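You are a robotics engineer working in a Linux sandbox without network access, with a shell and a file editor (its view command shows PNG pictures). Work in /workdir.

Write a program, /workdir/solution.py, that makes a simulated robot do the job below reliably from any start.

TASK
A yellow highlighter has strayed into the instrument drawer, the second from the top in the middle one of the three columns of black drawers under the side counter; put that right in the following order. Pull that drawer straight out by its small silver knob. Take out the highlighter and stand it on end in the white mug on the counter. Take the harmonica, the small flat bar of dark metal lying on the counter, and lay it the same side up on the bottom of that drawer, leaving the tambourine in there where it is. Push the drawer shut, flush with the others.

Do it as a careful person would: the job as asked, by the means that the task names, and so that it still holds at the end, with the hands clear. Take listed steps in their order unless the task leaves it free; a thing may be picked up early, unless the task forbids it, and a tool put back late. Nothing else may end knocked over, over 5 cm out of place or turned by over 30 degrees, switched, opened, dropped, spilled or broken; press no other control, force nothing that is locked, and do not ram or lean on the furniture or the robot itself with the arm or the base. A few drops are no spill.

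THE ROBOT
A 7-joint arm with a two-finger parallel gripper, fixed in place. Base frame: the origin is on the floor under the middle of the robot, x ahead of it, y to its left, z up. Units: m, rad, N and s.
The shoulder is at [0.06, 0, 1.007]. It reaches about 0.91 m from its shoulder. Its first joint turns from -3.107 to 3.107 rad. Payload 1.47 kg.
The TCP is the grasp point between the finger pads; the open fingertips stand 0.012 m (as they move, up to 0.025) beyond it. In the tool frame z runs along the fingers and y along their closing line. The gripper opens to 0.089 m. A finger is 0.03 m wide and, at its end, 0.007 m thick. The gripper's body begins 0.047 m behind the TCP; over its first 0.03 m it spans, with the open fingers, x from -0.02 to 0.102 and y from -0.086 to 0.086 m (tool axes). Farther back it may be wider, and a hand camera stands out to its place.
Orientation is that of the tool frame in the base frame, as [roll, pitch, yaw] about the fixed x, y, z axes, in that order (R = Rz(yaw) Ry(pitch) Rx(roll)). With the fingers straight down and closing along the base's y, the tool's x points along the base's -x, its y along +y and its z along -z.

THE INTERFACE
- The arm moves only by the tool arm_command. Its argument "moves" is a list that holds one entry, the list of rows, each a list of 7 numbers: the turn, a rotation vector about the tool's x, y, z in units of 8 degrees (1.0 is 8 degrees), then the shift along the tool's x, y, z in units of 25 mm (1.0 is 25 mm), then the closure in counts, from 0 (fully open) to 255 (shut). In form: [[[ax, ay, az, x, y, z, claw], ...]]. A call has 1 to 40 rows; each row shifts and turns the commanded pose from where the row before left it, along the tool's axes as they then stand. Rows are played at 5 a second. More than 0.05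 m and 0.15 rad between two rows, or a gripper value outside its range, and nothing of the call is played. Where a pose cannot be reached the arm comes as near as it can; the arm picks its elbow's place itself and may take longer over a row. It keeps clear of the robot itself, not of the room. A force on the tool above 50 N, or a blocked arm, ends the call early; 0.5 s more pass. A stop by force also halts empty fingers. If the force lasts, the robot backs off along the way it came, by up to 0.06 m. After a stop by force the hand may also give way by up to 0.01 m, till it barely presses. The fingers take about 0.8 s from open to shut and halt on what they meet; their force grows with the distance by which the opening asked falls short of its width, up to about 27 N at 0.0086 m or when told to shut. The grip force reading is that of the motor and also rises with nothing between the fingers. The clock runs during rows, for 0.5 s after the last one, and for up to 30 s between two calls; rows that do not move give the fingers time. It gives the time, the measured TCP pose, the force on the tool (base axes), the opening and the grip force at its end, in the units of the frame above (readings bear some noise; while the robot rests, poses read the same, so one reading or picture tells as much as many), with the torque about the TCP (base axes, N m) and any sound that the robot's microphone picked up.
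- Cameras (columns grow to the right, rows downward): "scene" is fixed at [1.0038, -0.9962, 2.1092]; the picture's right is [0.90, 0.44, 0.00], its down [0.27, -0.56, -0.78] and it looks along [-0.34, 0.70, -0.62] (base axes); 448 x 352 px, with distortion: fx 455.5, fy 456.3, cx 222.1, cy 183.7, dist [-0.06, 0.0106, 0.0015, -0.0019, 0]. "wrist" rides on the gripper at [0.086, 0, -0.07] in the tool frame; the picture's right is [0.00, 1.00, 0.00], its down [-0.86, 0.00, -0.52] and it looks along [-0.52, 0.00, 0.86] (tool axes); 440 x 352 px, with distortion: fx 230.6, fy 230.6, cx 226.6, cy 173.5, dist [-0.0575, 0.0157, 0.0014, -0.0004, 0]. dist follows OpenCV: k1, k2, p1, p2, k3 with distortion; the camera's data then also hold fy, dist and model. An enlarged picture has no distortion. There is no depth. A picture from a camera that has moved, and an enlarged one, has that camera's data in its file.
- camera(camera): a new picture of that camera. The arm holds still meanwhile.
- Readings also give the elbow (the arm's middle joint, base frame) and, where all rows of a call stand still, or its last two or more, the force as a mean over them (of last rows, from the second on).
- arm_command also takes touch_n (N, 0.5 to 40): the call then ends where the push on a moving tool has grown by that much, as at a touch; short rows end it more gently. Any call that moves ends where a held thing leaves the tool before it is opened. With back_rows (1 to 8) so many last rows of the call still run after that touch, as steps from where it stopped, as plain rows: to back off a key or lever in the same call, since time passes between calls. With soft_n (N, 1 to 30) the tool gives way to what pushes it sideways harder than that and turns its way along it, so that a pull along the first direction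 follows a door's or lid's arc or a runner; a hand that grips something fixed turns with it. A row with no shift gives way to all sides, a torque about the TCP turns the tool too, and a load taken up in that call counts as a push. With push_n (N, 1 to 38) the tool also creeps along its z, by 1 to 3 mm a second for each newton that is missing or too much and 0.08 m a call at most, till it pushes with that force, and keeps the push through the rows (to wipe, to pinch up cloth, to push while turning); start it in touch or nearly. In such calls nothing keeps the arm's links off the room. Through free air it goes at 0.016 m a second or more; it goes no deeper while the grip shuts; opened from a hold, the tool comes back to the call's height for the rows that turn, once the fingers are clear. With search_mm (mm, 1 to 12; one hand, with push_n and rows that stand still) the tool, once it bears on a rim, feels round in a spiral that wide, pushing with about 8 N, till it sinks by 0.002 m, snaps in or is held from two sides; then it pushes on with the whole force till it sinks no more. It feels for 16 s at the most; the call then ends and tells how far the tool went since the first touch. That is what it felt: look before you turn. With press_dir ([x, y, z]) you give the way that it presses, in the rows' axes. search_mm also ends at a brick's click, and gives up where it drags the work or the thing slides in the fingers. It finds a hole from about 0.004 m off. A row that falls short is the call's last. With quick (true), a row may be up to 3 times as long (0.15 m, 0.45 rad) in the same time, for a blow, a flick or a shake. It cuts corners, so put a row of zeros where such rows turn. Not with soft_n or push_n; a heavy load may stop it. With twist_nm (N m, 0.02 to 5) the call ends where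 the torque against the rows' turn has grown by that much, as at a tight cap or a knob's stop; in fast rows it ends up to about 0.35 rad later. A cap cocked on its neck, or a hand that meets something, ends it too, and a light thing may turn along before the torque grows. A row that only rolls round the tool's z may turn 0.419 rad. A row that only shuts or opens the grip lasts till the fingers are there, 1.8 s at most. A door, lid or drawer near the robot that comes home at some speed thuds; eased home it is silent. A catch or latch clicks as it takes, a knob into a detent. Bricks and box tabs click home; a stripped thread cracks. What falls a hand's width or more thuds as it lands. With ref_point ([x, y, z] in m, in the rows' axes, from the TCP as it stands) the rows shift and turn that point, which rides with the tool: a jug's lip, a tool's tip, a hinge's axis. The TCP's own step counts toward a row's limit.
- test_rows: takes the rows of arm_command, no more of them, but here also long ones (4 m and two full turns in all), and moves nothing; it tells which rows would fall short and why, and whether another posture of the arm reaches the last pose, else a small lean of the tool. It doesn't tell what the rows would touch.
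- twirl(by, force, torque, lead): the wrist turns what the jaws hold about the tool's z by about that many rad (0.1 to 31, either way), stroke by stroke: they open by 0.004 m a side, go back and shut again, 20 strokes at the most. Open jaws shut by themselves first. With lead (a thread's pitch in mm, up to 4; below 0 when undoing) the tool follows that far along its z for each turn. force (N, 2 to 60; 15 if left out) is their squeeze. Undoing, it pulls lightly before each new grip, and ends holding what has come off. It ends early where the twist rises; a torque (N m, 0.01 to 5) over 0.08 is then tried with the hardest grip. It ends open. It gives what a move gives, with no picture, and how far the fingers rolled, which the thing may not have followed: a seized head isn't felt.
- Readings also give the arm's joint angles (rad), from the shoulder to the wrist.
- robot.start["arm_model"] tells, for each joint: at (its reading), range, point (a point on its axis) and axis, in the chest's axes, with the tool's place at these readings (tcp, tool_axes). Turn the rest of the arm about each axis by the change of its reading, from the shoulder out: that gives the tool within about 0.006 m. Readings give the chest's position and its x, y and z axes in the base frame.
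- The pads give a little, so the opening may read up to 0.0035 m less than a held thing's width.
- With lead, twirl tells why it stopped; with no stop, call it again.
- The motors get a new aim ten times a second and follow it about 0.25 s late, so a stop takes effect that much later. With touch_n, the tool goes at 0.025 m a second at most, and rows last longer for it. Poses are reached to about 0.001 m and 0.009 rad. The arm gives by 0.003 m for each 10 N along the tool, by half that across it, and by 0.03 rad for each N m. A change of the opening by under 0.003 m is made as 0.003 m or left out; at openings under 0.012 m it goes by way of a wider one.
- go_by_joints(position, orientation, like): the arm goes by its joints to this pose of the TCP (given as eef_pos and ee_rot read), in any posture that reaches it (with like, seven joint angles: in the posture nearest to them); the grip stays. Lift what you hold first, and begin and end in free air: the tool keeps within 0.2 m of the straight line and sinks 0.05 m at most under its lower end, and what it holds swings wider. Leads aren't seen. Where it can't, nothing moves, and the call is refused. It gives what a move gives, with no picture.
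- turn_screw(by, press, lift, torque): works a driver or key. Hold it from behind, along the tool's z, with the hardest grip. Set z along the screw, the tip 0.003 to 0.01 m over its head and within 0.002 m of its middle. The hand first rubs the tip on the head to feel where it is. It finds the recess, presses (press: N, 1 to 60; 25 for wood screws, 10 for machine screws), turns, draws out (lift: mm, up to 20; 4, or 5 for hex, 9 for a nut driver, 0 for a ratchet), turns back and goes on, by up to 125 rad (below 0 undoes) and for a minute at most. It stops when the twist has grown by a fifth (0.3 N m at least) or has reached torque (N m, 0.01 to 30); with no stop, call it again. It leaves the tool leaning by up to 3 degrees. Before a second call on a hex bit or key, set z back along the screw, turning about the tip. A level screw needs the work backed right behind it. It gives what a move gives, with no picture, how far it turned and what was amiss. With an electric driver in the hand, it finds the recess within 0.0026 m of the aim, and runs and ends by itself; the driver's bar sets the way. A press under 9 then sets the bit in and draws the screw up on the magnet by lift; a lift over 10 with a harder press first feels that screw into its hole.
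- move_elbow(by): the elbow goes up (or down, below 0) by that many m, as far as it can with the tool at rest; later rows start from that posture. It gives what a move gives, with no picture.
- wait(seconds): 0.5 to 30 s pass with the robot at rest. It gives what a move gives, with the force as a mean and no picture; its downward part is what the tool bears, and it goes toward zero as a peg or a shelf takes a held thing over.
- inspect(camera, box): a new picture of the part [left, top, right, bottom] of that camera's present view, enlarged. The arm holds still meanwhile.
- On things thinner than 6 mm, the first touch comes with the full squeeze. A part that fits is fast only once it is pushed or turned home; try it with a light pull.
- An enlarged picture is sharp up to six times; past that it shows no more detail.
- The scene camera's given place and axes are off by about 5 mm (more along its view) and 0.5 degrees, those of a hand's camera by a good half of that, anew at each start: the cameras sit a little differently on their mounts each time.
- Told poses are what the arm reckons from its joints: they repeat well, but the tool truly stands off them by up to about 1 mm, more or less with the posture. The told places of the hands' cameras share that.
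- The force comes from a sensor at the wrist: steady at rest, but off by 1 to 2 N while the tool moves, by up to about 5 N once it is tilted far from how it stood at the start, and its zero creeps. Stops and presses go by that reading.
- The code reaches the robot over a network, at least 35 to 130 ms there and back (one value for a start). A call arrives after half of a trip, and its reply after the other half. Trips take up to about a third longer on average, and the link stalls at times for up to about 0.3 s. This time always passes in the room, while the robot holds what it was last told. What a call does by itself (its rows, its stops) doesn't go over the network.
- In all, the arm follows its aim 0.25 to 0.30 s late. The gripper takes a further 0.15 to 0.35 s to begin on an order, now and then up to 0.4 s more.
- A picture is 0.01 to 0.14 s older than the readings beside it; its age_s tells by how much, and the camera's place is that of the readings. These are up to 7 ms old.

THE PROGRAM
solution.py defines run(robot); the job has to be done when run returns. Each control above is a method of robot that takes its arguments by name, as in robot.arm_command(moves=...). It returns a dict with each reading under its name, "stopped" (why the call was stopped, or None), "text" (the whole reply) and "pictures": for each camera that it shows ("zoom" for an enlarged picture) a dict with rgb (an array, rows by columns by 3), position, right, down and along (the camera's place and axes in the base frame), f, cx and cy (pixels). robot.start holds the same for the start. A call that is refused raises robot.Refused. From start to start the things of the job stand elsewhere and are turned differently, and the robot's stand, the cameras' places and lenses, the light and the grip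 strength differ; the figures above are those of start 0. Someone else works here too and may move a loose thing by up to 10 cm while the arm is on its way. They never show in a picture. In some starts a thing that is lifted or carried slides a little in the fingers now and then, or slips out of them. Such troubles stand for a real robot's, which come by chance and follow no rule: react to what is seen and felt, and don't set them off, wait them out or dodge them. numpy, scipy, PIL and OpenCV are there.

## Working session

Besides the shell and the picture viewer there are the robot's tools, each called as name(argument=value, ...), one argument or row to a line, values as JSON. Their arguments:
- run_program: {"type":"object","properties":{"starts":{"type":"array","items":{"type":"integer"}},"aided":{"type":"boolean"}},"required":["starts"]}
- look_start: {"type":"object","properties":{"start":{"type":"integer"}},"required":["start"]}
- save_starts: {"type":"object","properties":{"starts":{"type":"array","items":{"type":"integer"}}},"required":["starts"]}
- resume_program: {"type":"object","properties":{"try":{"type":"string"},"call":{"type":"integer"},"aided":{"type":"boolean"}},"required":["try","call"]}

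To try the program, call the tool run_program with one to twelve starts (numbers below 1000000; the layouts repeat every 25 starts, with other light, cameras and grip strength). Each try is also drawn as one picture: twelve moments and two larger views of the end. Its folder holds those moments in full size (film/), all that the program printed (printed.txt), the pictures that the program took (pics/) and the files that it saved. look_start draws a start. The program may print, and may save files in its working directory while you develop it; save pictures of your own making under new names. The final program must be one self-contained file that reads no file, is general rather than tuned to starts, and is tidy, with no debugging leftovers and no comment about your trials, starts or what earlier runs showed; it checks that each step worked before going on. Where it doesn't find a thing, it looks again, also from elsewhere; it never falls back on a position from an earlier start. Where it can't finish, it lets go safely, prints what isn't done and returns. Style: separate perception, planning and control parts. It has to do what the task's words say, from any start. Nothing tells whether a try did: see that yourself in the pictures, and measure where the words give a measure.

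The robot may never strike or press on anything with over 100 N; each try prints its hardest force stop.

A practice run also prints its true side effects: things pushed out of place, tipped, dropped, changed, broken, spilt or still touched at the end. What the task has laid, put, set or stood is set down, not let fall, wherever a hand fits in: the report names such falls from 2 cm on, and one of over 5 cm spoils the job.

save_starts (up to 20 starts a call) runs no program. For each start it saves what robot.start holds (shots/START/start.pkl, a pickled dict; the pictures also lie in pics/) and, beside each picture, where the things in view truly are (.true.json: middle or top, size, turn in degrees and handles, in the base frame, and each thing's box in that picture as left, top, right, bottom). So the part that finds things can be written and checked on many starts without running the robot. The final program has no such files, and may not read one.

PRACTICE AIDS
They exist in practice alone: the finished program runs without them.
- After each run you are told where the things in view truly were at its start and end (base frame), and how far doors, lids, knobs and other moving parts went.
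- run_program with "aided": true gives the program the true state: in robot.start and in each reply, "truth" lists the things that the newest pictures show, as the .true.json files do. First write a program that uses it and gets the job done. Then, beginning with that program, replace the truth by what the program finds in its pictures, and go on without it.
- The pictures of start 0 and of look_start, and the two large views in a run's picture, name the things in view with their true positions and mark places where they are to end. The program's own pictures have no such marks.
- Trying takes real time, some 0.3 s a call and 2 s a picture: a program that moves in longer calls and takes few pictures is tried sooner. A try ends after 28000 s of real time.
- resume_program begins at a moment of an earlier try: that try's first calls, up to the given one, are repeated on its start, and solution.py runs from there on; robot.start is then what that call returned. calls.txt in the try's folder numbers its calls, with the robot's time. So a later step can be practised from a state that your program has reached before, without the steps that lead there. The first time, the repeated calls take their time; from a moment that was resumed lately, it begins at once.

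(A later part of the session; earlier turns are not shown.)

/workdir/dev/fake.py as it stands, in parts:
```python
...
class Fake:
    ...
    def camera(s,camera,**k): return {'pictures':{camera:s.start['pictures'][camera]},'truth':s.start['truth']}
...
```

View /workdir/pics/m4104a.png

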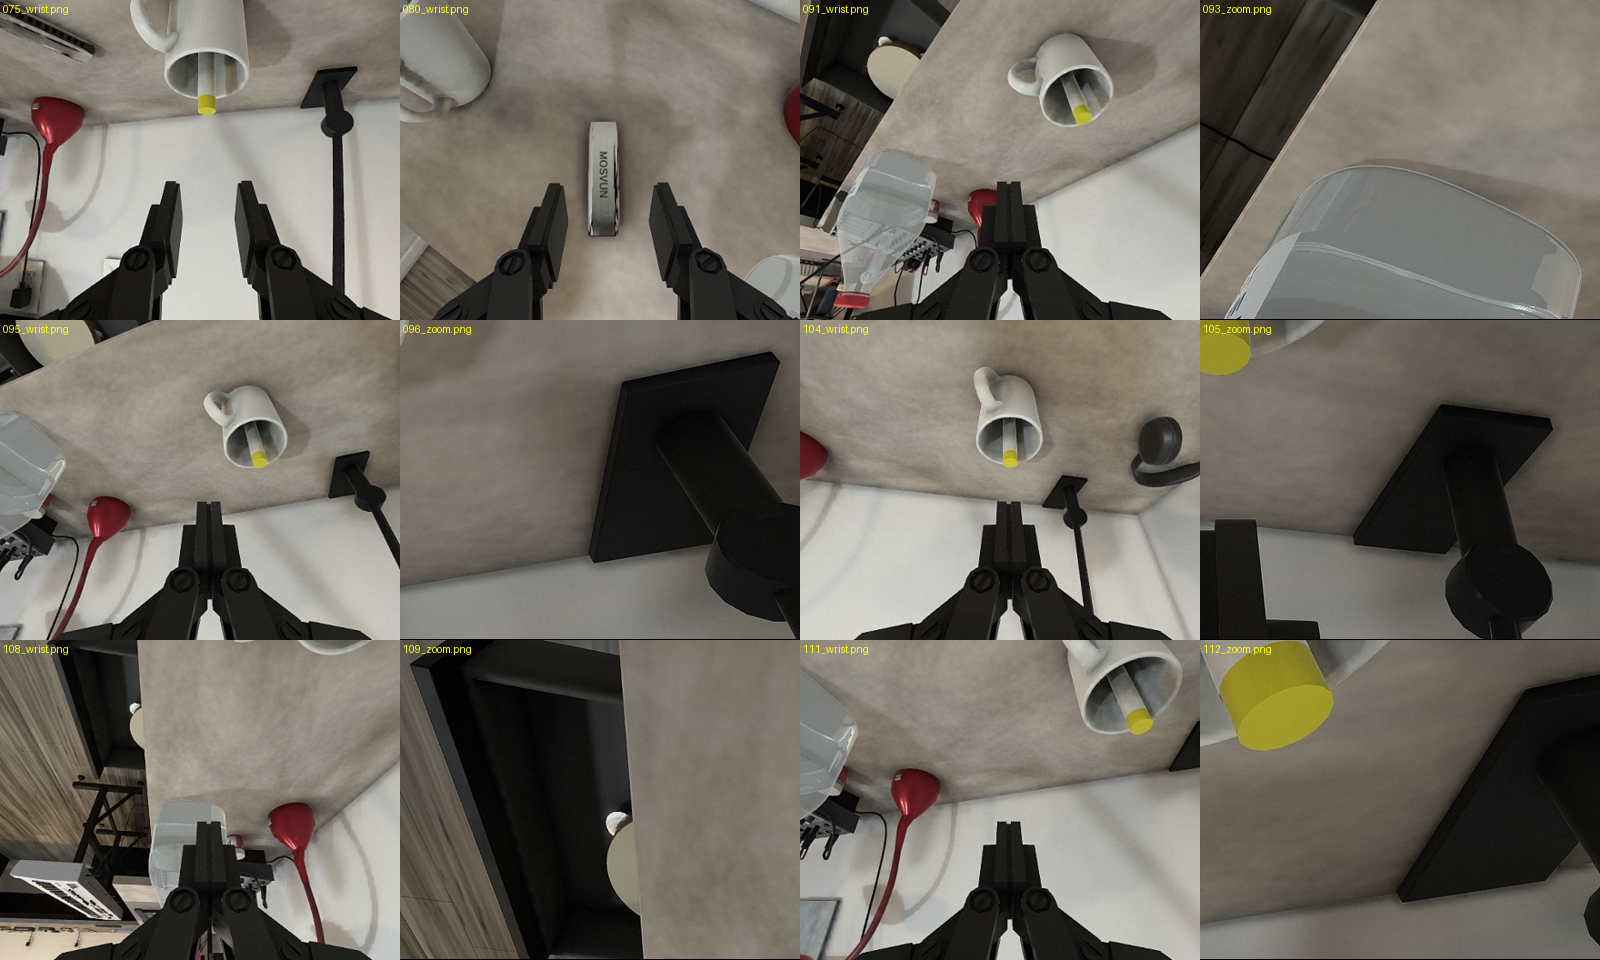

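View /workdir/pics/m4104b.png

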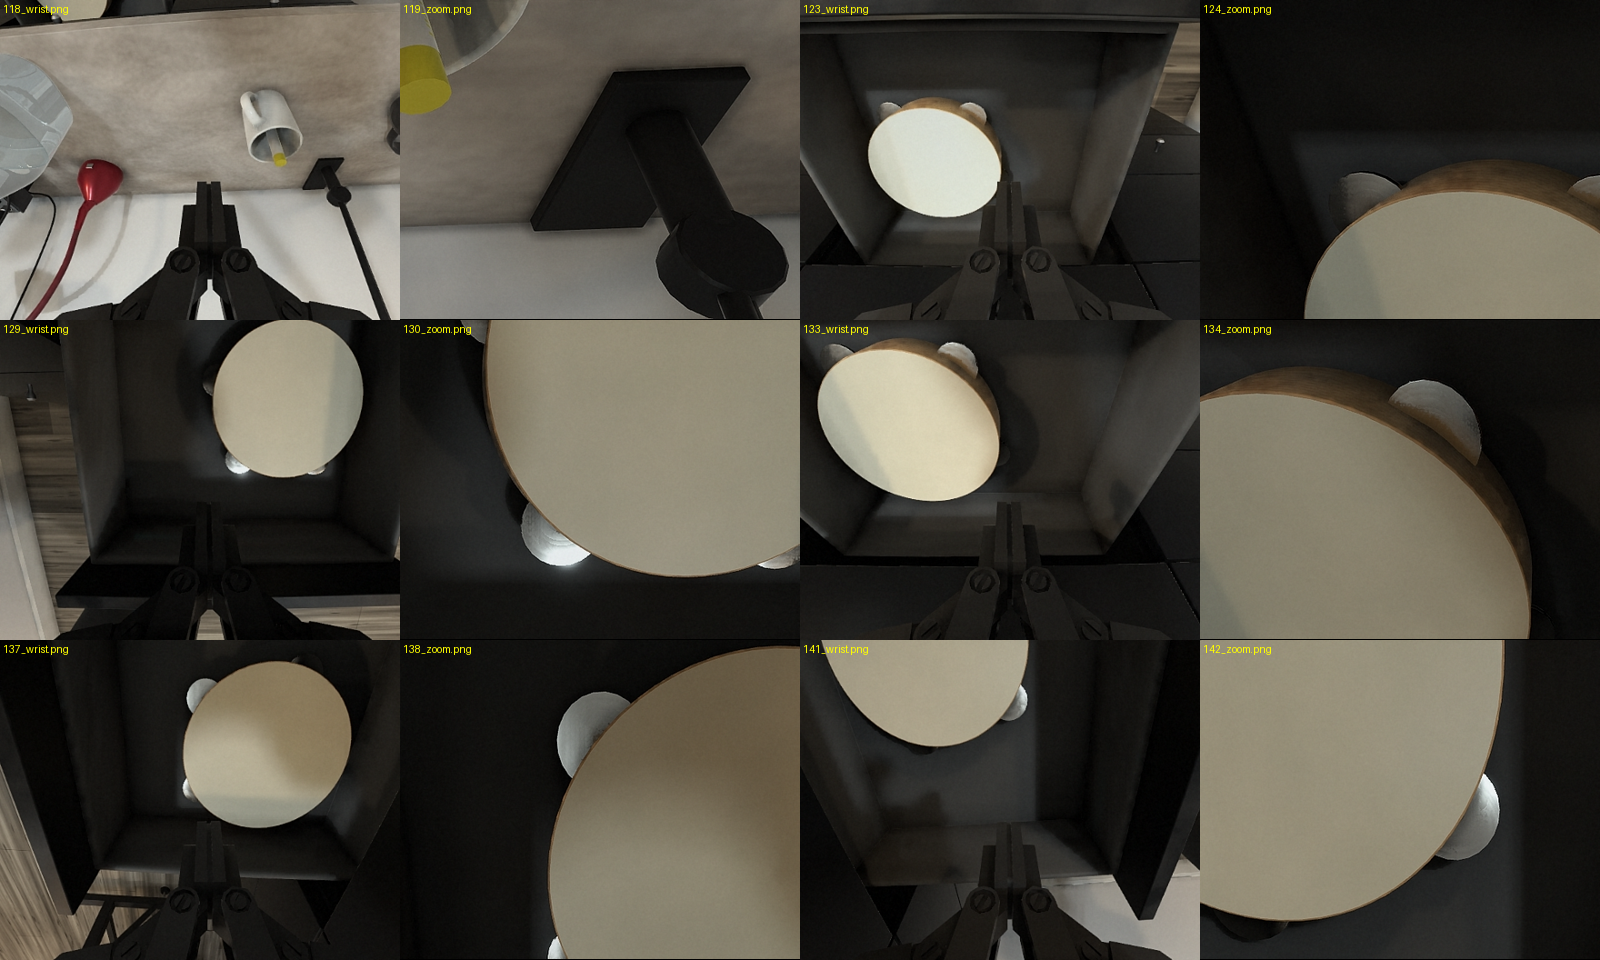

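```bash
cd /workdir; cat src/p4_job.py
```

```text
# ======================================================================================
# The job
# ======================================================================================

class Scout:
    """Moves the camera about until it has found a thing, and enters that in the world."""

    def __init__(self, arm, pilot, world):
        self.arm, self.pilot, self.world = arm, pilot, world
        self.eyes = Eyes(arm)
        self.looks = {surface: deque(surface.looks) for surface in (COUNTER, DRAWER)}

    def find_the_cabinet(self):
        """Places the robot before the cabinet: roughly from where it stands, then from close by."""
        arm = self.arm
        arm.kinematics.place_base(np.linalg.inv(self.first_sight_of_cabinet()))
        mark(self, 'coarse')  #DEV
        arm.set_opening(FULL_OPENING)
        ways = front_ways()
        for _ in range(4):
            rough = self.pilot.setting()
            rough.room = rough.room.padded(0.025)
            way = self.pilot.reach(ways, rough, rough)
            if way is None:
                break
            self.eyes.snap()
            self.eyes.calibrate()
            cabinet = find_cabinet([self.eyes.view()], arm.base[:3, 3])
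            if cabinet is not None:
                arm.kinematics.place_base(np.linalg.inv(cabinet) @ arm.base)
                mark(self, 'fine')  #DEV
                return
            ways = [other for other in ways if gap_between(other.chain[0], way.chain[0])[0] > 0.03]
        raise Trouble("the knobs do not show from before the cabinet")

    def first_sight_of_cabinet(self):
        """The cabinet's frame in the base frame. The hand may draw in and roll to show more of it."""
        arm = self.arm
        views = [View(picture, np.eye(4)) for picture in arm.robot.start["pictures"].values()]
        drawn_in = shifted(arm.tool, -0.06 * unit(arm.tool[:3, 3] * (1, 1, 0)))
        for roll in (0, 0.7, -0.7, 1.4, -1.4, None):
            cabinet = find_cabinet(views[-4:], np.zeros(3))
            if cabinet is not None:
                return cabinet
            if roll is not None:
                arm.glide(drawn_in @ pose((0, 0, 0), turn(Z, roll)), touch_n=8)
                views += [View(arm.robot.camera(camera=name)["pictures"][name], np.eye(4))
                          for name in ("scene", "wrist")]
        raise Trouble("the drawers are nowhere to be seen")

    def views_of(self, surface):
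        """Views of a surface from one side after another, beginning with the side that served last."""
        looks = self.looks[surface]
        for _ in range(len(looks)):
            if self.pilot.reach(look_ways(*looks[0])):
                yield self.eyes.look()
            looks.rotate(-1)

    def find_the_mug(self):
        """Finds the mug and its handle from two sides or more; gives the enlarged views of it."""
        self.world.mug = None
        feet, zooms = [], []
        for view in self.views_of(COUNTER):
            foot, _ = find_mug(view, COUNTER.area)
            zoom = self.eyes.zoom(foot + Z * 0.05, 0.1)
            foot, plainness = find_mug(zoom, around(foot, 0.012))
            log('mug', foot, round(plainness, 2))  #DEV
            if plainness < 0.13:
                continue
            if feet and np.linalg.norm(foot - feet[-1]) > 0.01:
                feet, zooms = [], []
            feet.append(foot)
            zooms.append(zoom)
            if len(feet) > 1:
                foot = np.mean(feet, axis=0)
                handle_yaw, lead = find_handle(zooms, foot)
                log('handle', round(np.degrees(handle_yaw)), round(lead, 3))  #DEV
                if lead > 0.1 or len(feet) > 3:
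                    self.world.mug = Mug(foot, handle_yaw)
                    mark(self, 'mug')  #DEV
                    return zooms
        raise Trouble("the mug is nowhere to be seen")

    def survey_the_counter(self):
        """Finds the mug anew, and the harmonica unless it is in the hand."""
        self.find_the_mug()
        if not self.arm.load or self.arm.load.kind is HIGHLIGHTER:
            self.find_bar_on(COUNTER, HARMONICA)

    def mug_is_there(self):
        """Whether the newest picture shows the mug where it is believed to stand."""
        known = self.world.mug.foot
        foot, plainness = find_mug(self.eyes.view(), around(known, 0.04))
        log('mug there', (foot - known) * 1000, round(plainness, 2))  #DEV
        return plainness > 0.07 and np.linalg.norm(foot - known) < 0.008

    def mug_is_filled(self):
        """Whether the highlighter's top shows over the mug: from here, or else from two sides."""
        world = self.world
        world.mug_filled = True
        view = self.eyes.look()
        views = [view] if self.mug_is_there() else self.find_the_mug()
        spreads = [highlighter_spread(view, world.mug) for view in views]
        world.mug_filled = all(spreads)
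        if world.mug_filled:
            world.mug.spread = max(spreads)
        return world.mug_filled

    def find_the_tambourine(self):
        self.world.tambourine = None
        for view in self.views_of(DRAWER):
            centre, plainness = find_tambourine(view, ((-0.11, -0.08), (0.09, 0.08)))
            log('tambourine', centre, round(plainness, 2))  #DEV
            if plainness > 0.25:
                self.world.tambourine = centre
                return
        raise Trouble("the tambourine does not show in the open drawer")

    def spot(self, kind, view, surface, area):
        """The bar that fits a view best within an area, and how plainly; other things are left out."""
        if surface is COUNTER:
            hulls = [grid(*[np.linspace(*span, 4) for span in spans]) for spans in COUNTER_THINGS]
            hulls += mug_hull(self.world.mug)
        else:
            hulls = [tambourine_hull(self.world.tambourine)]
        for hull in hulls:
            view.hide(hull)
        return kind.find(view, area, surface.ground)

    def find_bar_on(self, surface, kind):
        """The bar as it lies on a surface, or None if it shows from no side."""
        self.world.bars.pop(kind, None)
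        for view in self.views_of(surface):
            bar, _ = self.spot(kind, view, surface, surface.area)
            if bar:
                zoom = self.eyes.zoom(bar.centre, 0.085)
                bar, plainness = self.spot(kind, zoom, surface, around(bar.centre, 0.03))
                log(kind.name, bar, round(plainness, 2))  #DEV
                if plainness > kind.plain + 0.04:
                    self.world.bars[kind] = bar
                    mark(self, kind.name)  #DEV
                    return bar
        return None

    def surfaces(self):
        """The surface under the hand, then the other one."""
        return (COUNTER, DRAWER) if surface_under(self.arm.tool) is COUNTER else (DRAWER, COUNTER)

    def find_bar(self, kind):
        if not any(self.find_bar_on(surface, kind) for surface in self.surfaces()):
            raise Trouble(f"the {kind.name} is nowhere to be seen")

    def harmonica_sightings(self, surface):
        """(kind, bar, enlarged view) from each side that plainly shows the harmonica as flat or as tipped."""

        def fits(view, area):
            return sorted(((*self.spot(kind, view, surface, area), kind) for kind in (HARMONICA, TIPPED_HARMONICA)),
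                          key=lambda fit: -fit[1])

        for view in self.views_of(surface):
            (rough, _, _), _ = fits(view, surface.area)
            zoom = self.eyes.zoom(rough.centre, 0.085)
            (bar, plainness, kind), (_, rival, _) = fits(zoom, around(rough.centre, 0.03))
            log('sighting', bar, round(plainness, 2), round(rival, 2))  #DEV
            if plainness > max(kind.plain, rival) + 0.04:
                yield kind, bar, zoom

    def find_fallen_harmonica(self):
        """Finds the harmonica however it lies; gives its kind and the normal of its lettered cover."""
        for surface in self.surfaces():
            kind = None
            for kind, bar, zoom in itertools.islice(self.harmonica_sightings(surface), 3):
                cover = cover_in_view(zoom, bar)
                if lettered := shows_lettering(zoom, bar, cover):
                    break
            if kind:
                self.world.bars = {kind: bar}
                log('FALLEN', kind.size, bar, cover, lettered)  #DEV
                return kind, cover if lettered else -cover
        raise Trouble("the harmonica is nowhere to be seen")

    def bar_is_there(self, kind):
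        """Whether a new picture shows a bar where it is believed to lie; makes that place more exact."""
        known = self.world.bars.pop(kind)
        bar, plainness = self.spot(kind, self.eyes.look(), surface_under(known.frame), around(known.centre, 0.04))
        log('bar there', bar and ((bar.centre - known.centre) * 1000, round(np.degrees(bar.yaw - known.yaw))), round(plainness, 2))  #DEV
        if (plainness < kind.plain or np.linalg.norm(bar.centre - known.centre) > 0.01
                or abs(np.sin(bar.yaw - known.yaw)) > 0.15):
            self.looks[surface_under(self.arm.tool)].rotate(-1)
            return False
        self.world.bars[kind] = replace(bar, yaw=known.yaw + np.arctan(np.tan(bar.yaw - known.yaw)))
        mark(self, kind.name)  #DEV
        return True


class Job:
    """The steps of the task. Each one checks its result, and raises Trouble where it has to give up."""

    TRIES = 6
    KNOB_WIDTH, KNOB_OPENING = 0.016, 0.04
    ARM_GIVE = 0.00015  # sideways, in metres for each newton

    def __init__(self, robot):
        self.arm, self.world = Arm(robot), World()
        self.pilot = Pilot(self.arm, self.world)
        self.scout = Scout(self.arm, self.pilot, self.world)

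    # ---- The steps ---------------------------------------------------------------------

    def look_round(self):
        self.scout.find_the_cabinet()
        self.scout.survey_the_counter()
        if HARMONICA not in self.world.bars:
            raise Trouble("the harmonica does not show on the counter")

    def open_the_drawer(self):
        self.slide_drawer(DRAWER_TRAVEL)
        if self.world.out < DRAWER_TRAVEL - 0.015:
            raise Trouble("the drawer does not come out all the way")
        self.scout.find_the_tambourine()

    def stand_highlighter_in_mug(self):
        errand = self.errand(HIGHLIGHTER, END_HOLDS, lambda load: mug_ways(self.world.mug, load.held))
        for _ in range(self.TRIES):
            try:
                self.pick_up(errand)
                if not self.stand_in_mug():
                    self.lay_out(errand)
            except Slip as slip:
                self.draw_back_after(slip)
            if surface_under(self.arm.tool) is COUNTER and self.scout.mug_is_filled():
                return
        raise Trouble("the highlighter does not get into the mug")

    def lay_harmonica_in_drawer(self):
        errand = self.errand(HARMONICA, MIDDLE_HOLDS, lambda load: lay_ways(load, DRAWER))
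        for _ in range(self.TRIES):
            try:
                if HARMONICA not in self.world.bars:
                    self.right_the_harmonica()
                self.pick_up(errand)
                if not self.lay_down(DRAWER):
                    self.lay_out(errand)
                elif self.scout.find_bar_on(DRAWER, HARMONICA):
                    return
            except Slip as slip:
                self.draw_back_after(slip)
        raise Trouble("the harmonica does not get into the drawer")

    def shut_the_drawer(self):
        self.world.tambourine = None
        self.world.bars.clear()
        self.slide_drawer(0)
        if self.world.out > 0.004:
            raise Trouble(f"the drawer stops {self.world.out * 1000:.0f} mm short of shut")
        self.pilot.reach(front_ways())

    # ---- The drawer --------------------------------------------------------------------

    def slide_drawer(self, goal):
        """Takes the knob and eases the drawer to its stop, which is so far out."""
        arm, approaches = self.arm, list(KNOB_APPROACHES)
        for _ in range(self.TRIES):
            way = self.face_the_knob(goal, approaches)
            rest = arm.force
            arm.glide(shifted(way.chain[1], -0.015 * way.chain[1][:3, 2]), step=0.012)
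            arm.feel(way.chain[1], 5)
            slid = arm.grip(self.KNOB_WIDTH) and self.draw_knob(goal, rest)
            arm.set_opening(self.KNOB_OPENING)
            arm.glide(shifted(arm.tool, -0.06 * arm.tool[:3, 2]), step=0.015)
            if slid:
                return
        raise Trouble("the fingers get no hold on the knob")

    def face_the_knob(self, goal, approaches):
        """Goes before the knob, from another side if it does not show; gives the way to it as it is seen."""
        world = self.world
        self.arm.set_opening(self.KNOB_OPENING)
        setting = Setting(world.solids(with_drawer=False), self.KNOB_OPENING)
        while way := self.pilot.reach(knob_ways(world.knob, world.out - goal, approaches), setting):
            seen, plainness = find_knob(self.scout.eyes.look(), world.knob)
            log('knob', (seen - world.knob) * 1000, round(plainness, 2), way.detail)  #DEV
            if plainness > 0.3:
                if abs(seen[0] + world.out) > 0.02:
                    world.out = float(np.clip(-seen[0], 0, DRAWER_TRAVEL))
                side = way.chain[0][:3, 1]
                return knob_ways(world.knob + side * (side @ (seen - world.knob)), world.out - goal, [way.detail])[0]
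            approaches.remove(way.detail)
        raise Trouble("the knob does not show or is out of reach")

    def draw_knob(self, goal, rest):
        """Slides the held knob to the stop in stages, giving way to sideways pushes; False if it slips."""
        arm, world = self.arm, self.world
        grasp, out = arm.tool, world.out
        outward = np.sign(goal - DRAWER_TRAVEL / 2)
        near = goal - outward * 0.006
        stages = np.linspace(out, near, 2 + int(abs(near - out) / 0.065))[1:]
        for aim, touch, step in [(stage, 15, 0.005) for stage in stages] + [(goal + outward * 0.008, 5, 0.0007)]:
            place = arm.tool[:3, 3] + self.ARM_GIVE * (arm.force - rest)
            place[0] = grasp[0, 3] + out - aim
            stopped = arm.feel(pose(place, grasp[:3, :3]), touch, step)
            if arm.opening < arm.EMPTY:
                return False
            world.out = out + grasp[0, 3] - arm.tool[0, 3]
            if stopped:
                break
        log('out', world.out, stopped)  #DEV
        return True

    # ---- The bars ----------------------------------------------------------------------

    def errand(self, kind, holds, final_ways):
        return Errand(self.pilot.planner, self.world, kind, holds, final_ways)

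    def pick_up(self, errand):
        """Takes a bar by a hold that serves its errand; one that offers none is first brought to a better place."""
        kind = errand.kind
        for _ in range(self.TRIES):
            if kind not in self.world.bars:
                self.scout.find_bar(kind)
            if way := self.go_to_bar(kind, errand.holds, errand.serves):
                if self.take(kind, way):
                    return
            elif way := self.go_to_bar(kind, MIDDLE_HOLDS):
                if self.take(kind, way):
                    self.lay_out(errand)
            elif not self.drag_out(errand):
                raise Trouble(f"the hand cannot get at the {kind.name}")
        raise Trouble(f"the fingers get no hold on the {kind.name}")

    def go_to_bar(self, kind, holds, wanted=None):
        """Goes over a bar with the fingers set for it; gives the way down, or None if there is none."""
        for skew, play in GRASP_STYLES:
            setting = Setting(self.world.solids(), kind.size[1] + play)
            choices = self.pilot.choices(grasp_ways(self.world.bars[kind], skew, holds), setting, wanted=wanted)
            if choices:
                self.arm.set_opening(setting.opening)
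                if way := self.pilot.go(choices, setting):
                    log('grasp', skew, play, way.detail[:3, 3], way.detail[2, 0].round(2))  #DEV
                    return way
        return None

    def take(self, kind, way):
        """Goes down a way to a bar, if that still lies there, and lifts it; tells whether that worked."""
        bars = self.world.bars
        planned = bars[kind].frame
        if not self.scout.bar_is_there(kind):
            return False
        correction = bars[kind].frame @ np.linalg.inv(planned)
        way = self.pilot.onward([replace(way, chain=[correction @ tool for tool in way.chain])], self.pilot.setting())
        if way is None:
            return False
        del bars[kind]
        return self.grasp(kind, way)

    def grasp(self, kind, way):
        """Goes down a way by touch, shuts the fingers and comes back; tells whether they hold the bar."""
        arm = self.arm
        above, grasp = way.chain
        opening = arm.opening
        arm.glide(above)
        touched = arm.feel(grasp, 4)
        if gap_between(arm.tool, grasp)[0] < 0.005:
            if touched:
                arm.glide(shifted(arm.tool, Z * 0.0015))
            if arm.grip(kind.size[1]):
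                arm.load = Load(kind, way.detail)
            else:
                arm.set_opening(opening)
        arm.glide(above, step=0.012)
        return arm.load is not None

    def lower(self, target):
        """Lowers the load till it rests on something; gives how far above the target that is."""
        arm = self.arm
        if not arm.feel(shifted(target, Z * 0.008), 3):
            arm.feel(shifted(target, -Z * 0.012), 2.5, 0.0012)
        log('lowered', (arm.tool[:3, 3] - target[:3, 3]) * 1000)  #DEV
        return arm.tool[2, 3] - target[2, 3]

    def stand_in_mug(self):
        """Stands the held highlighter in the mug and lets go; False if it is not held well enough for that."""
        arm, scout, world, load = self.arm, self.scout, self.world, self.arm.load
        for _ in range(self.TRIES):
            if not self.pilot.reach(mug_ways(world.mug, load.held), world.setting_for(load)):
                break
            scout.eyes.snap()
            load.held = find_held_highlighter(scout.eyes.hand_view(), load.held)
            mark(scout, 'held')  #DEV
            if scout.mug_is_there():
                way = self.pilot.onward(mug_ways(world.mug, load.held), world.setting_for(load))
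                if way is None:
                    continue
                look, over, _ = way.chain
                arm.glide(look, over, step=0.015)
                if -0.0055 < self.lower(way.detail) < 0.018:  # it rests neither on the counter nor on the rim
                    arm.release()
                arm.glide(over, look, step=0.012)
                if arm.load is None:
                    return True
            scout.survey_the_counter()
        return False

    def lay_down(self, surface, **options):
        """Lays the load flat on a surface by touch, lets go and lifts the hand; False if it finds no place."""
        arm, load = self.arm, self.arm.load
        for _ in range(3):
            way = self.pilot.reach(lay_ways(load, surface), self.world.setting_for(load), **options)
            if way is None:
                break
            lying = way.detail.frame @ np.linalg.inv(load.held)
            left = self.lower(lying)
            if left < 0.035:
                if left > 0.004:
                    arm.feel(lying, 9, 0.0015)  # it hangs aslant, and this levels it between the pads
                arm.release()
                self.world.bars[load.kind] = way.detail
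            arm.glide(way.chain[0])
            if arm.load is None:
                return True
            if surface is DRAWER:
                self.scout.find_the_tambourine()
            else:
                self.scout.survey_the_counter()
        return False

    def lay_out(self, errand):
        """Lays the load on the counter where it can be taken in a better way."""
        if not self.lay_down(COUNTER, wanted=lambda way: errand.offers_hold(way.detail), enough=4):
            raise Trouble(f"there is no place to lay the {errand.kind.name}")

    def right_the_harmonica(self):
        """Finds the harmonica after a fall, and gives it quarter turns till its lettered cover is on top."""
        for _ in range(self.TRIES):
            kind, cover = self.scout.find_fallen_harmonica()
            if kind is TIPPED_HARMONICA:
                self.turn_up(cover, kind, HARMONICA)
            elif cover @ Z < 0:
                self.turn_up(Y, kind, TIPPED_HARMONICA)
            else:
                return
        raise Trouble("the harmonica does not come to lie the right side up")

    def turn_up(self, side, kind, turned):
        """Lays the harmonica on the counter with one of its long sides on top, given by its normal.

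        The hand stands it on end, lets go, and takes it again from that side.
        """
        arm, world = self.arm, self.world
        errand = self.errand(kind, STEEP_HOLDS, lambda load: lay_ways(load.upended(), COUNTER))
        self.pick_up(errand)
        lying, standing = arm.load, arm.load.upended()
        setting = Setting(world.solids(), turned.size[1] + GRASP_STYLES[0][1])
        arm.load = standing
        if not self.lay_down(COUNTER, enough=4,
                             wanted=lambda way: errand.can_go(standing_grasp_ways(way.detail, side), setting)):
            arm.load = lying
            raise Trouble("there is no place to stand the harmonica on end")
        arm.set_opening(setting.opening)
        way = self.pilot.reach(standing_grasp_ways(world.bars[standing.kind], side))
        del world.bars[standing.kind]
        if not (way and self.grasp(turned, way) and self.lay_down(COUNTER)):
            raise Trouble("the standing harmonica cannot be taken and laid down")

    def drag_out(self, errand):
        """Draws a bar that the open fingers cannot get round to a freer place; False if there is no way."""
        arm = self.arm
        arm.set_opening(0)
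        transit = self.pilot.setting()
        bar = self.world.bars.pop(errand.kind)
        setting = self.pilot.setting()
        on_counter = surface_under(bar.frame) is COUNTER
        way = on_counter and self.pilot.reach(errand.drag_ways(bar, setting), setting, transit)
        if not way:
            return False
        _, press, bend, end, _ = way.chain
        log('drag', press[:3, 3] - bar.centre, bend[:3, 3] - press[:3, 3], end[:3, 3] - press[:3, 3])  #DEV
        if arm.feel(shifted(press, -Z * 0.008), 3, 0.003) and gap_between(arm.tool, press)[0] < 0.008:
            sink = Z * (arm.tool[2, 3] - press[2, 3] - 0.0015)
            arm.glide(*(shifted(tool, sink) for tool in (press, bend, end)), step=0.006)
        arm.glide(shifted(arm.tool, Z * 0.04), step=0.012)
        return True

    def draw_back_after(self, slip):
        """Lifts the empty hand off whatever has fallen under it."""
        print(f"Trying again: {slip}.")
        way = self.pilot.onward([Way([self.arm.tool, shifted(self.arm.tool, Z * 0.05)])], self.pilot.setting())
        if way:
            self.arm.glide(way.chain[1], step=0.012)

    def let_go(self):
        """Sets down what the hand still holds, wherever that can be done."""
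        arm = self.arm
        for surface in (COUNTER, DRAWER):
            if arm.load:
                with suppress(Trouble):
                    self.lay_down(surface)
        if arm.load and arm.feel(shifted(arm.tool, -Z * 0.4), 3):
            arm.release()
            arm.glide(shifted(arm.tool, Z * 0.05))


def run(robot):
    job = Job(robot)
    steps = (("find the drawers, the mug and the harmonica", job.look_round),
             ("pull the drawer out", job.open_the_drawer),
             ("stand the highlighter in the mug", job.stand_highlighter_in_mug),
             ("lay the harmonica in the drawer", job.lay_harmonica_in_drawer),
             ("push the drawer shut", job.shut_the_drawer))
    for number, (_, step) in enumerate(steps):
        log('=====', _)  #DEV
        try:
            step()
        except (Trouble, robot.Refused) as trouble:
            with suppress(Trouble, robot.Refused):
                job.let_go()
            print(f"Stopped, as {trouble}. Not done: {'; '.join(name for name, _ in steps[number:])}.")
            return
    print("Done: the highlighter stands in the mug, and the harmonica lies in the shut drawer.")
```

```bash
cd /workdir; cat > dev/probe66.py <<'E'
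import numpy as np
def run(robot):
    s=robot.start
    print({k:v for k,v in s.items() if k in('clock','eef_pos','ee_rot','width','grip_force','stopped','force')})
    print(s['text'][:900])
    for name in ('scene','wrist'):
        r=robot.camera(camera=name)
        print([ (t.get('name'),t) for t in r.get('truth',[]) if 'harmon' in str(t)])
    r=robot.wait(seconds=1)
    print(r['text'][:600])
    r=robot.inspect(camera='scene',box=[60,180,260,352])
    print([ t for t in r.get('truth',[]) if 'harmon' in str(t)])
E
cp dev/probe66.py solution.py; sed -n 1,400p src/p3*.py | head -330
```

```text
# ======================================================================================
# Control
# ======================================================================================

class Arm:
    """Moves the arm and reads its senses, all in the cabinet frame."""

    TURN_UNIT, SHIFT_UNIT, ROWS_PER_CALL = np.radians(8), 0.025, 40
    EMPTY = 0.007  # shut fingers that are closer than this hold nothing

    def __init__(self, robot):
        self.robot = robot
        self.kinematics = Kinematics(robot.start)
        self.reading = robot.start
        self.claw = 0
        self.load = None

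    @property
    def base(self):
        return self.kinematics.base

    @property
    def tool(self):
        axes = Rotation.from_euler("xyz", self.reading["ee_rot"]).as_matrix()
        return self.base @ pose(self.reading["eef_pos"], axes)

    @property
    def posture(self):
        return np.array(self.reading["joint angles"])

    @property
    def force(self):
        return self.base[:3, :3] @ self.reading["force"]

    @property
    def opening(self):
        return self.reading["width"]

    def play(self, rows, **options):
        """Plays rows; tells why the arm stopped early, if it did. Raises Slip where the load is lost."""
        for first in range(0, len(rows), self.ROWS_PER_CALL):
            part = [[float(value) for value in row] for row in rows[first:first + self.ROWS_PER_CALL]]
            self.reading = self.robot.arm_command(moves=[part], **options)
            trace(self, self.reading)  #DEV
            stopped = self.reading["stopped"]
            if stopped and self.load and self.opening < self.load.kind.size[1] - 0.003:
                self.reading = self.robot.wait(seconds=1)
            if self.load and self.opening < self.EMPTY:
                kind, self.load = self.load.kind, None
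                raise Slip(f"the {kind.name} slipped from the fingers")
            if stopped:
                return stopped
        return None

    def glide(self, *targets, step=0.025, swing=0.1, **options):
        """Moves the tool straight through the targets; tells why it stopped early, if it did."""
        rows, here = [], self.tool
        for target in targets:
            for there in poses_between(here, target, step, swing):
                change = np.linalg.inv(here) @ there
                rotation = Rotation.from_matrix(change[:3, :3]).as_rotvec()
                rows.append([*rotation / self.TURN_UNIT, *change[:3, 3] / self.SHIFT_UNIT, self.claw])
                here = there
        return self.play(rows, **options)

    def feel(self, target, touch, step=0.005):
        """Moves slowly toward a target; tells whether something stopped the tool twice at one place."""
        last = None
        for _ in range(6):
            if not self.glide(target, step=step, touch_n=touch):
                return False
            if last is not None and gap_between(last, self.tool)[0] < 0.002:
                break
            last, step = self.tool, min(step, 0.0015)
        return True

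    def set_opening(self, opening):
        claw = int(round(255 * np.clip(1 - opening / FULL_OPENING, 0, 1)))
        if claw != self.claw:
            self.claw = claw
            self.play([[0, 0, 0, 0, 0, 0, claw]])

    def grip(self, width):
        """Shuts the fingers; tells whether they hold something of this width."""
        self.set_opening(0)
        return abs(self.opening - width) < 0.0045

    def release(self):
        width, self.load = self.opening, None
        self.set_opening(width + RELEASE_PLAY)


class Eyes:
    """Takes pictures with the hand camera and turns them into views."""

    def __init__(self, arm):
        self.arm = arm
        self.picture = arm.robot.start["pictures"]["wrist"]
        self.mount = np.linalg.inv(arm.tool) @ self.camera_pose(self.picture)
        self.offset = np.zeros(3)

    @staticmethod
    def camera_pose(picture):
        return pose(picture["position"], np.column_stack([picture["right"], picture["down"], picture["along"]]))

    def snap(self):
        reply = self.arm.robot.camera(camera="wrist")
        keep(self.arm, reply, self)  #DEV
        self.picture = reply["pictures"]["wrist"]

    def look(self):
        self.snap()
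        return self.view()

    def view(self, picture=None):
        """The newest picture in the cabinet frame, with the fingers and their load left out."""
        tool = self.arm.tool
        view = View(picture or self.picture, self.arm.base, tool[:3, :3] @ self.offset)
        parts = np.split(finger_balls(self.arm.opening), 2) + ([self.arm.load.balls()] if self.arm.load else [])
        for balls in parts:
            view.hide_balls(np.column_stack([apply(tool, balls[:, :3]), balls[:, 3] + 0.002]))
        return view

    def hand_view(self):
        """The newest picture in the tool frame."""
        return View(self.picture, self.mount @ np.linalg.inv(self.camera_pose(self.picture)), self.offset)

    def zoom(self, point, reach):
        """An enlarged view that reaches so far round a point."""
        view = self.view()
        middle, half = view.pixels(point), np.array([1.25, 1]) * reach / view.pixel_size(point)
        box = (*np.clip(middle - half, 0, view.size - 20), *np.clip(middle + half, 20, view.size))
        reply = self.arm.robot.inspect(camera="wrist", box=[int(side) for side in box])
        keep(self.arm, reply, self)  #DEV
        return self.view(reply["pictures"]["zoom"])

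    def calibrate(self):
        """Finds where the camera truly sits from the newest picture, which shows wide-open fingers."""
        self.offset = self.offset + camera_offset([self.hand_view()])


class Pilot:
    """Takes the arm along planned routes, and plans again where it strays from one."""

    def __init__(self, arm, world):
        self.arm, self.world = arm, world
        self.planner = Planner(arm.kinematics)

    def setting(self):
        return Setting(self.world.solids(), self.arm.opening, self.arm.load)

    def choices(self, ways, setting, **options):
        return self.planner.choices(ways, setting, self.arm.posture, **options)

    def reach(self, ways, setting=None, transit=None, **options):
        """Goes to the beginning of the best of some ways and gives that way; None if it gets to none.

        The setting holds on the way itself, transit for getting there; both default to how things are.
        """
        setting = setting or self.setting()
        return self.go(self.choices(ways, setting, **options), setting, transit)

    def go(self, choices, setting, transit=None):
        log('go', len(choices), sys._getframe(1).f_code.co_name, sys._getframe(2).f_code.co_name)  #DEV
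        if not choices:
            return None
        arm, planner = self.arm, self.planner
        transit = transit or self.setting()
        wary = replace(transit, room=transit.room + self.world.counter_room())
        if planner.room(np.array([arm.posture, choices[0][1]]), wary).min() > 0.005:
            transit = wary
        places = carry_places(arm.tool, choices[0][0].chain[0]) if arm.load else ()
        for _ in range(6):
            route = len(places) and planner.route(arm.posture, choices, setting, transit, places)
            route, places = route or planner.route(arm.posture, choices, setting, transit), ()
            log(' route', route and (len(route[1]), round(route[0].cost, 2)), 'cpu', round(time.process_time(), 1))  #DEV
            if not route:
                break
            way, poses = route
            while not arm.glide(poses.pop(0)) and planner.still_clear(arm.posture, poses, way, setting, transit):
                if not poses:
                    return way
        return None

    def onward(self, ways, setting):
        return self.planner.onward(self.arm.posture, ways, setting)
```

resume_program(
  try="034_start4104",
  call=66,
  aided=true,
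)

```text
start 4104: the program ran to its end; ended at 157 s after 4 calls; force stops 0; side effects: harmonica tipped; harmonica was dropped, not set down; picture: runs/035_start4104/film.png
truly, at the start (base frame, m): centre second drawer middle [0.674, 0.292, 0.547], slid to 0.0 (shut 0.0, open 0.26); mug middle [0.398, 0.521, 0.927], turned -96.0 degrees; harmonica middle [0.53, 0.395, 0.89], turned -103.0 degrees; lid middle [0.656, 0.21, 1.137], turned -45.0 degrees; water jug middle [0.655, 0.211, 1.01], turned -45.0 degrees
truly, at the end (base frame, m): centre second drawer middle [0.491, 0.108, 0.547], slid to 0.26 (shut 0.0, open 0.26); highlighter middle [0.399, 0.538, 0.955], turned 77.0 degrees; mug middle [0.398, 0.521, 0.927], turned -96.0 degrees; harmonica middle [-0.074, 0.157, 0.06], turned 17.0 degrees; water jug middle [0.655, 0.211, 1.01], turned -45.0 degrees; lid middle [0.656, 0.21, 1.137], turned -45.0 degrees; centre first drawer middle [0.675, 0.292, 0.725], slid to 0.0 (shut 0.0, open 0.26); corner first drawer middle [0.396, 0.572, 0.725], slid to 0.0 (shut 0.0, open 0.26); lid middle [0.801, 0.243, 0.927], turned -45.0 degrees; microphone cable middle [0.79, 0.162, 1.023]; microphone channel fader middle [0.738, 0.054, 0.939], slid to -0.0 (shut 0.0, open 0.056); pick jar middle [0.801, 0.243, 0.905], turned -45.0 degrees; red desk lamp middle [0.847, 0.334, 1.063], turned -45.0 degrees; guitar channel fader middle [0.761, 0.033, 0.939], slid to -0.0 (shut 0.0, open 0.056); microphone send knob middle [0.822, 0.145, 0.957], turned to 135.0 degrees (shut 0.0, open 270.0)
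truly, parts that move: centre second drawer slides from 0 (shut) to 260 (open) mm: 0 at the start, 0 to 260 on the way, 260 at the end; keys channel fader slides from 0 (shut) to 56 (open) mm: -0 at the start, -0 to -0 on the way, -0 at the end; guitar channel fader slides from 0 (shut) to 56 (open) mm: -0 at the start, -0 to -0 on the way, -0 at the end; computer channel fader slides from 0 (shut) to 56 (open) mm: -0 at the start, -0 to -0 on the way, -0 at the end; microphone channel fader slides from 0 (shut) to 56 (open) mm: -0 at the start, -0 to -0 on the way, -0 at the end; aux channel fader slides from 0 (shut) to 56 (open) mm: -0 at the start, -0 to -0 on the way, -0 at the end; effects channel fader slides from 0 (shut) to 56 (open) mm: -0 at the start, -0 to -0 on the way, -0 at the end; main fader slides from 0 (shut) to 56 (open) mm: -0 at the start, -0 to -0 on the way, -0 at the end
{'stopped': 'stopped in row 6: the held thing left the tool; the commanded pose is now the measured one', 'clock': 154.8, 'eef_pos': [0.4051, 0.2787, 0.9914], 'ee_rot': [3.077, -0.967, 1.586], 'force': [-0.2, 0.2, 0.1], 'width': 0.0, 'grip_force': 21.8}
clock: 154.8
eef_pos: [0.4051, 0.2787, 0.9914]
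ee_rot: [3.077, -0.967, 1.586]
force: [-0.2, 0.2, 0.1]
wrist_torque: [-0.08, 0.02, 0.0]
width: 0.0
grip_force: 21.8
joint angles: [-1.602, 0.705, 2.086, 2.613, 0.538, 0.429, -1.56]
elbow: [0.1, -0.171, 1.2471]
joints allow a turn about the tool's z of: [5.061, -2.618]
chest position: [0.0001, -0.0, 1.0071]
chest axes: [[1.0, 0.0, 0.0], [0.0, 1.0, 0.0], [0.0, 0.0, 1.0]]
heard: thud
stopped in row 6: the held thing left the tool; the commanded pose is now the measured one
[('harmonica', {'name': 'harmonica', 'centre': [0.036, 0.203, 0.153], 'size': [0.102, 0.028, 0.021], 'yaw': 30.0, 'tilt': 104, 'foot_top_z': [0.1, 0.206]})]
[('harmonica', {'name': 'harmonica', 'centre': [-0.071, 0.172, 0.09], 'size': [0.102, 0.028, 0.021], 'yaw': -11.0, 'tilt': 131, 'foot_top_z': [0.046, 0.134]})]
clock: 156.7
eef_pos: [0.4053, 0.2788, 0.9915]
ee_rot: [3.08, -0.967, 1.586]
force: [0.0, 0.2, 0.1]
mean force: [-0.02, 0.17, 0.09]
wrist_torque: [-0.08, 0.02, 0.02]
width: 0.0
grip_force: 21.8
joint angles: [-1.6, 0.703, 2.084, 2.611, 0.538, 0.435, -1.559]
elbow: [0.101, -0.1709, 1.247]
chest position: [0.0001, -0.0, 1.0071]
chest axes: [[1.0, 0.0, 0.0], [0.0, 1.0, 0.0], [0.0, 0.0, 1.0]]
[{'name': 'harmonica', 'centre': [-0.074, 0.157, 0.06], 'size': [0.102, 0.028, 0.021], 'yaw': 17.0, 'tilt': 90, 'foot_top_z': [0.046, 0.074]}]
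```

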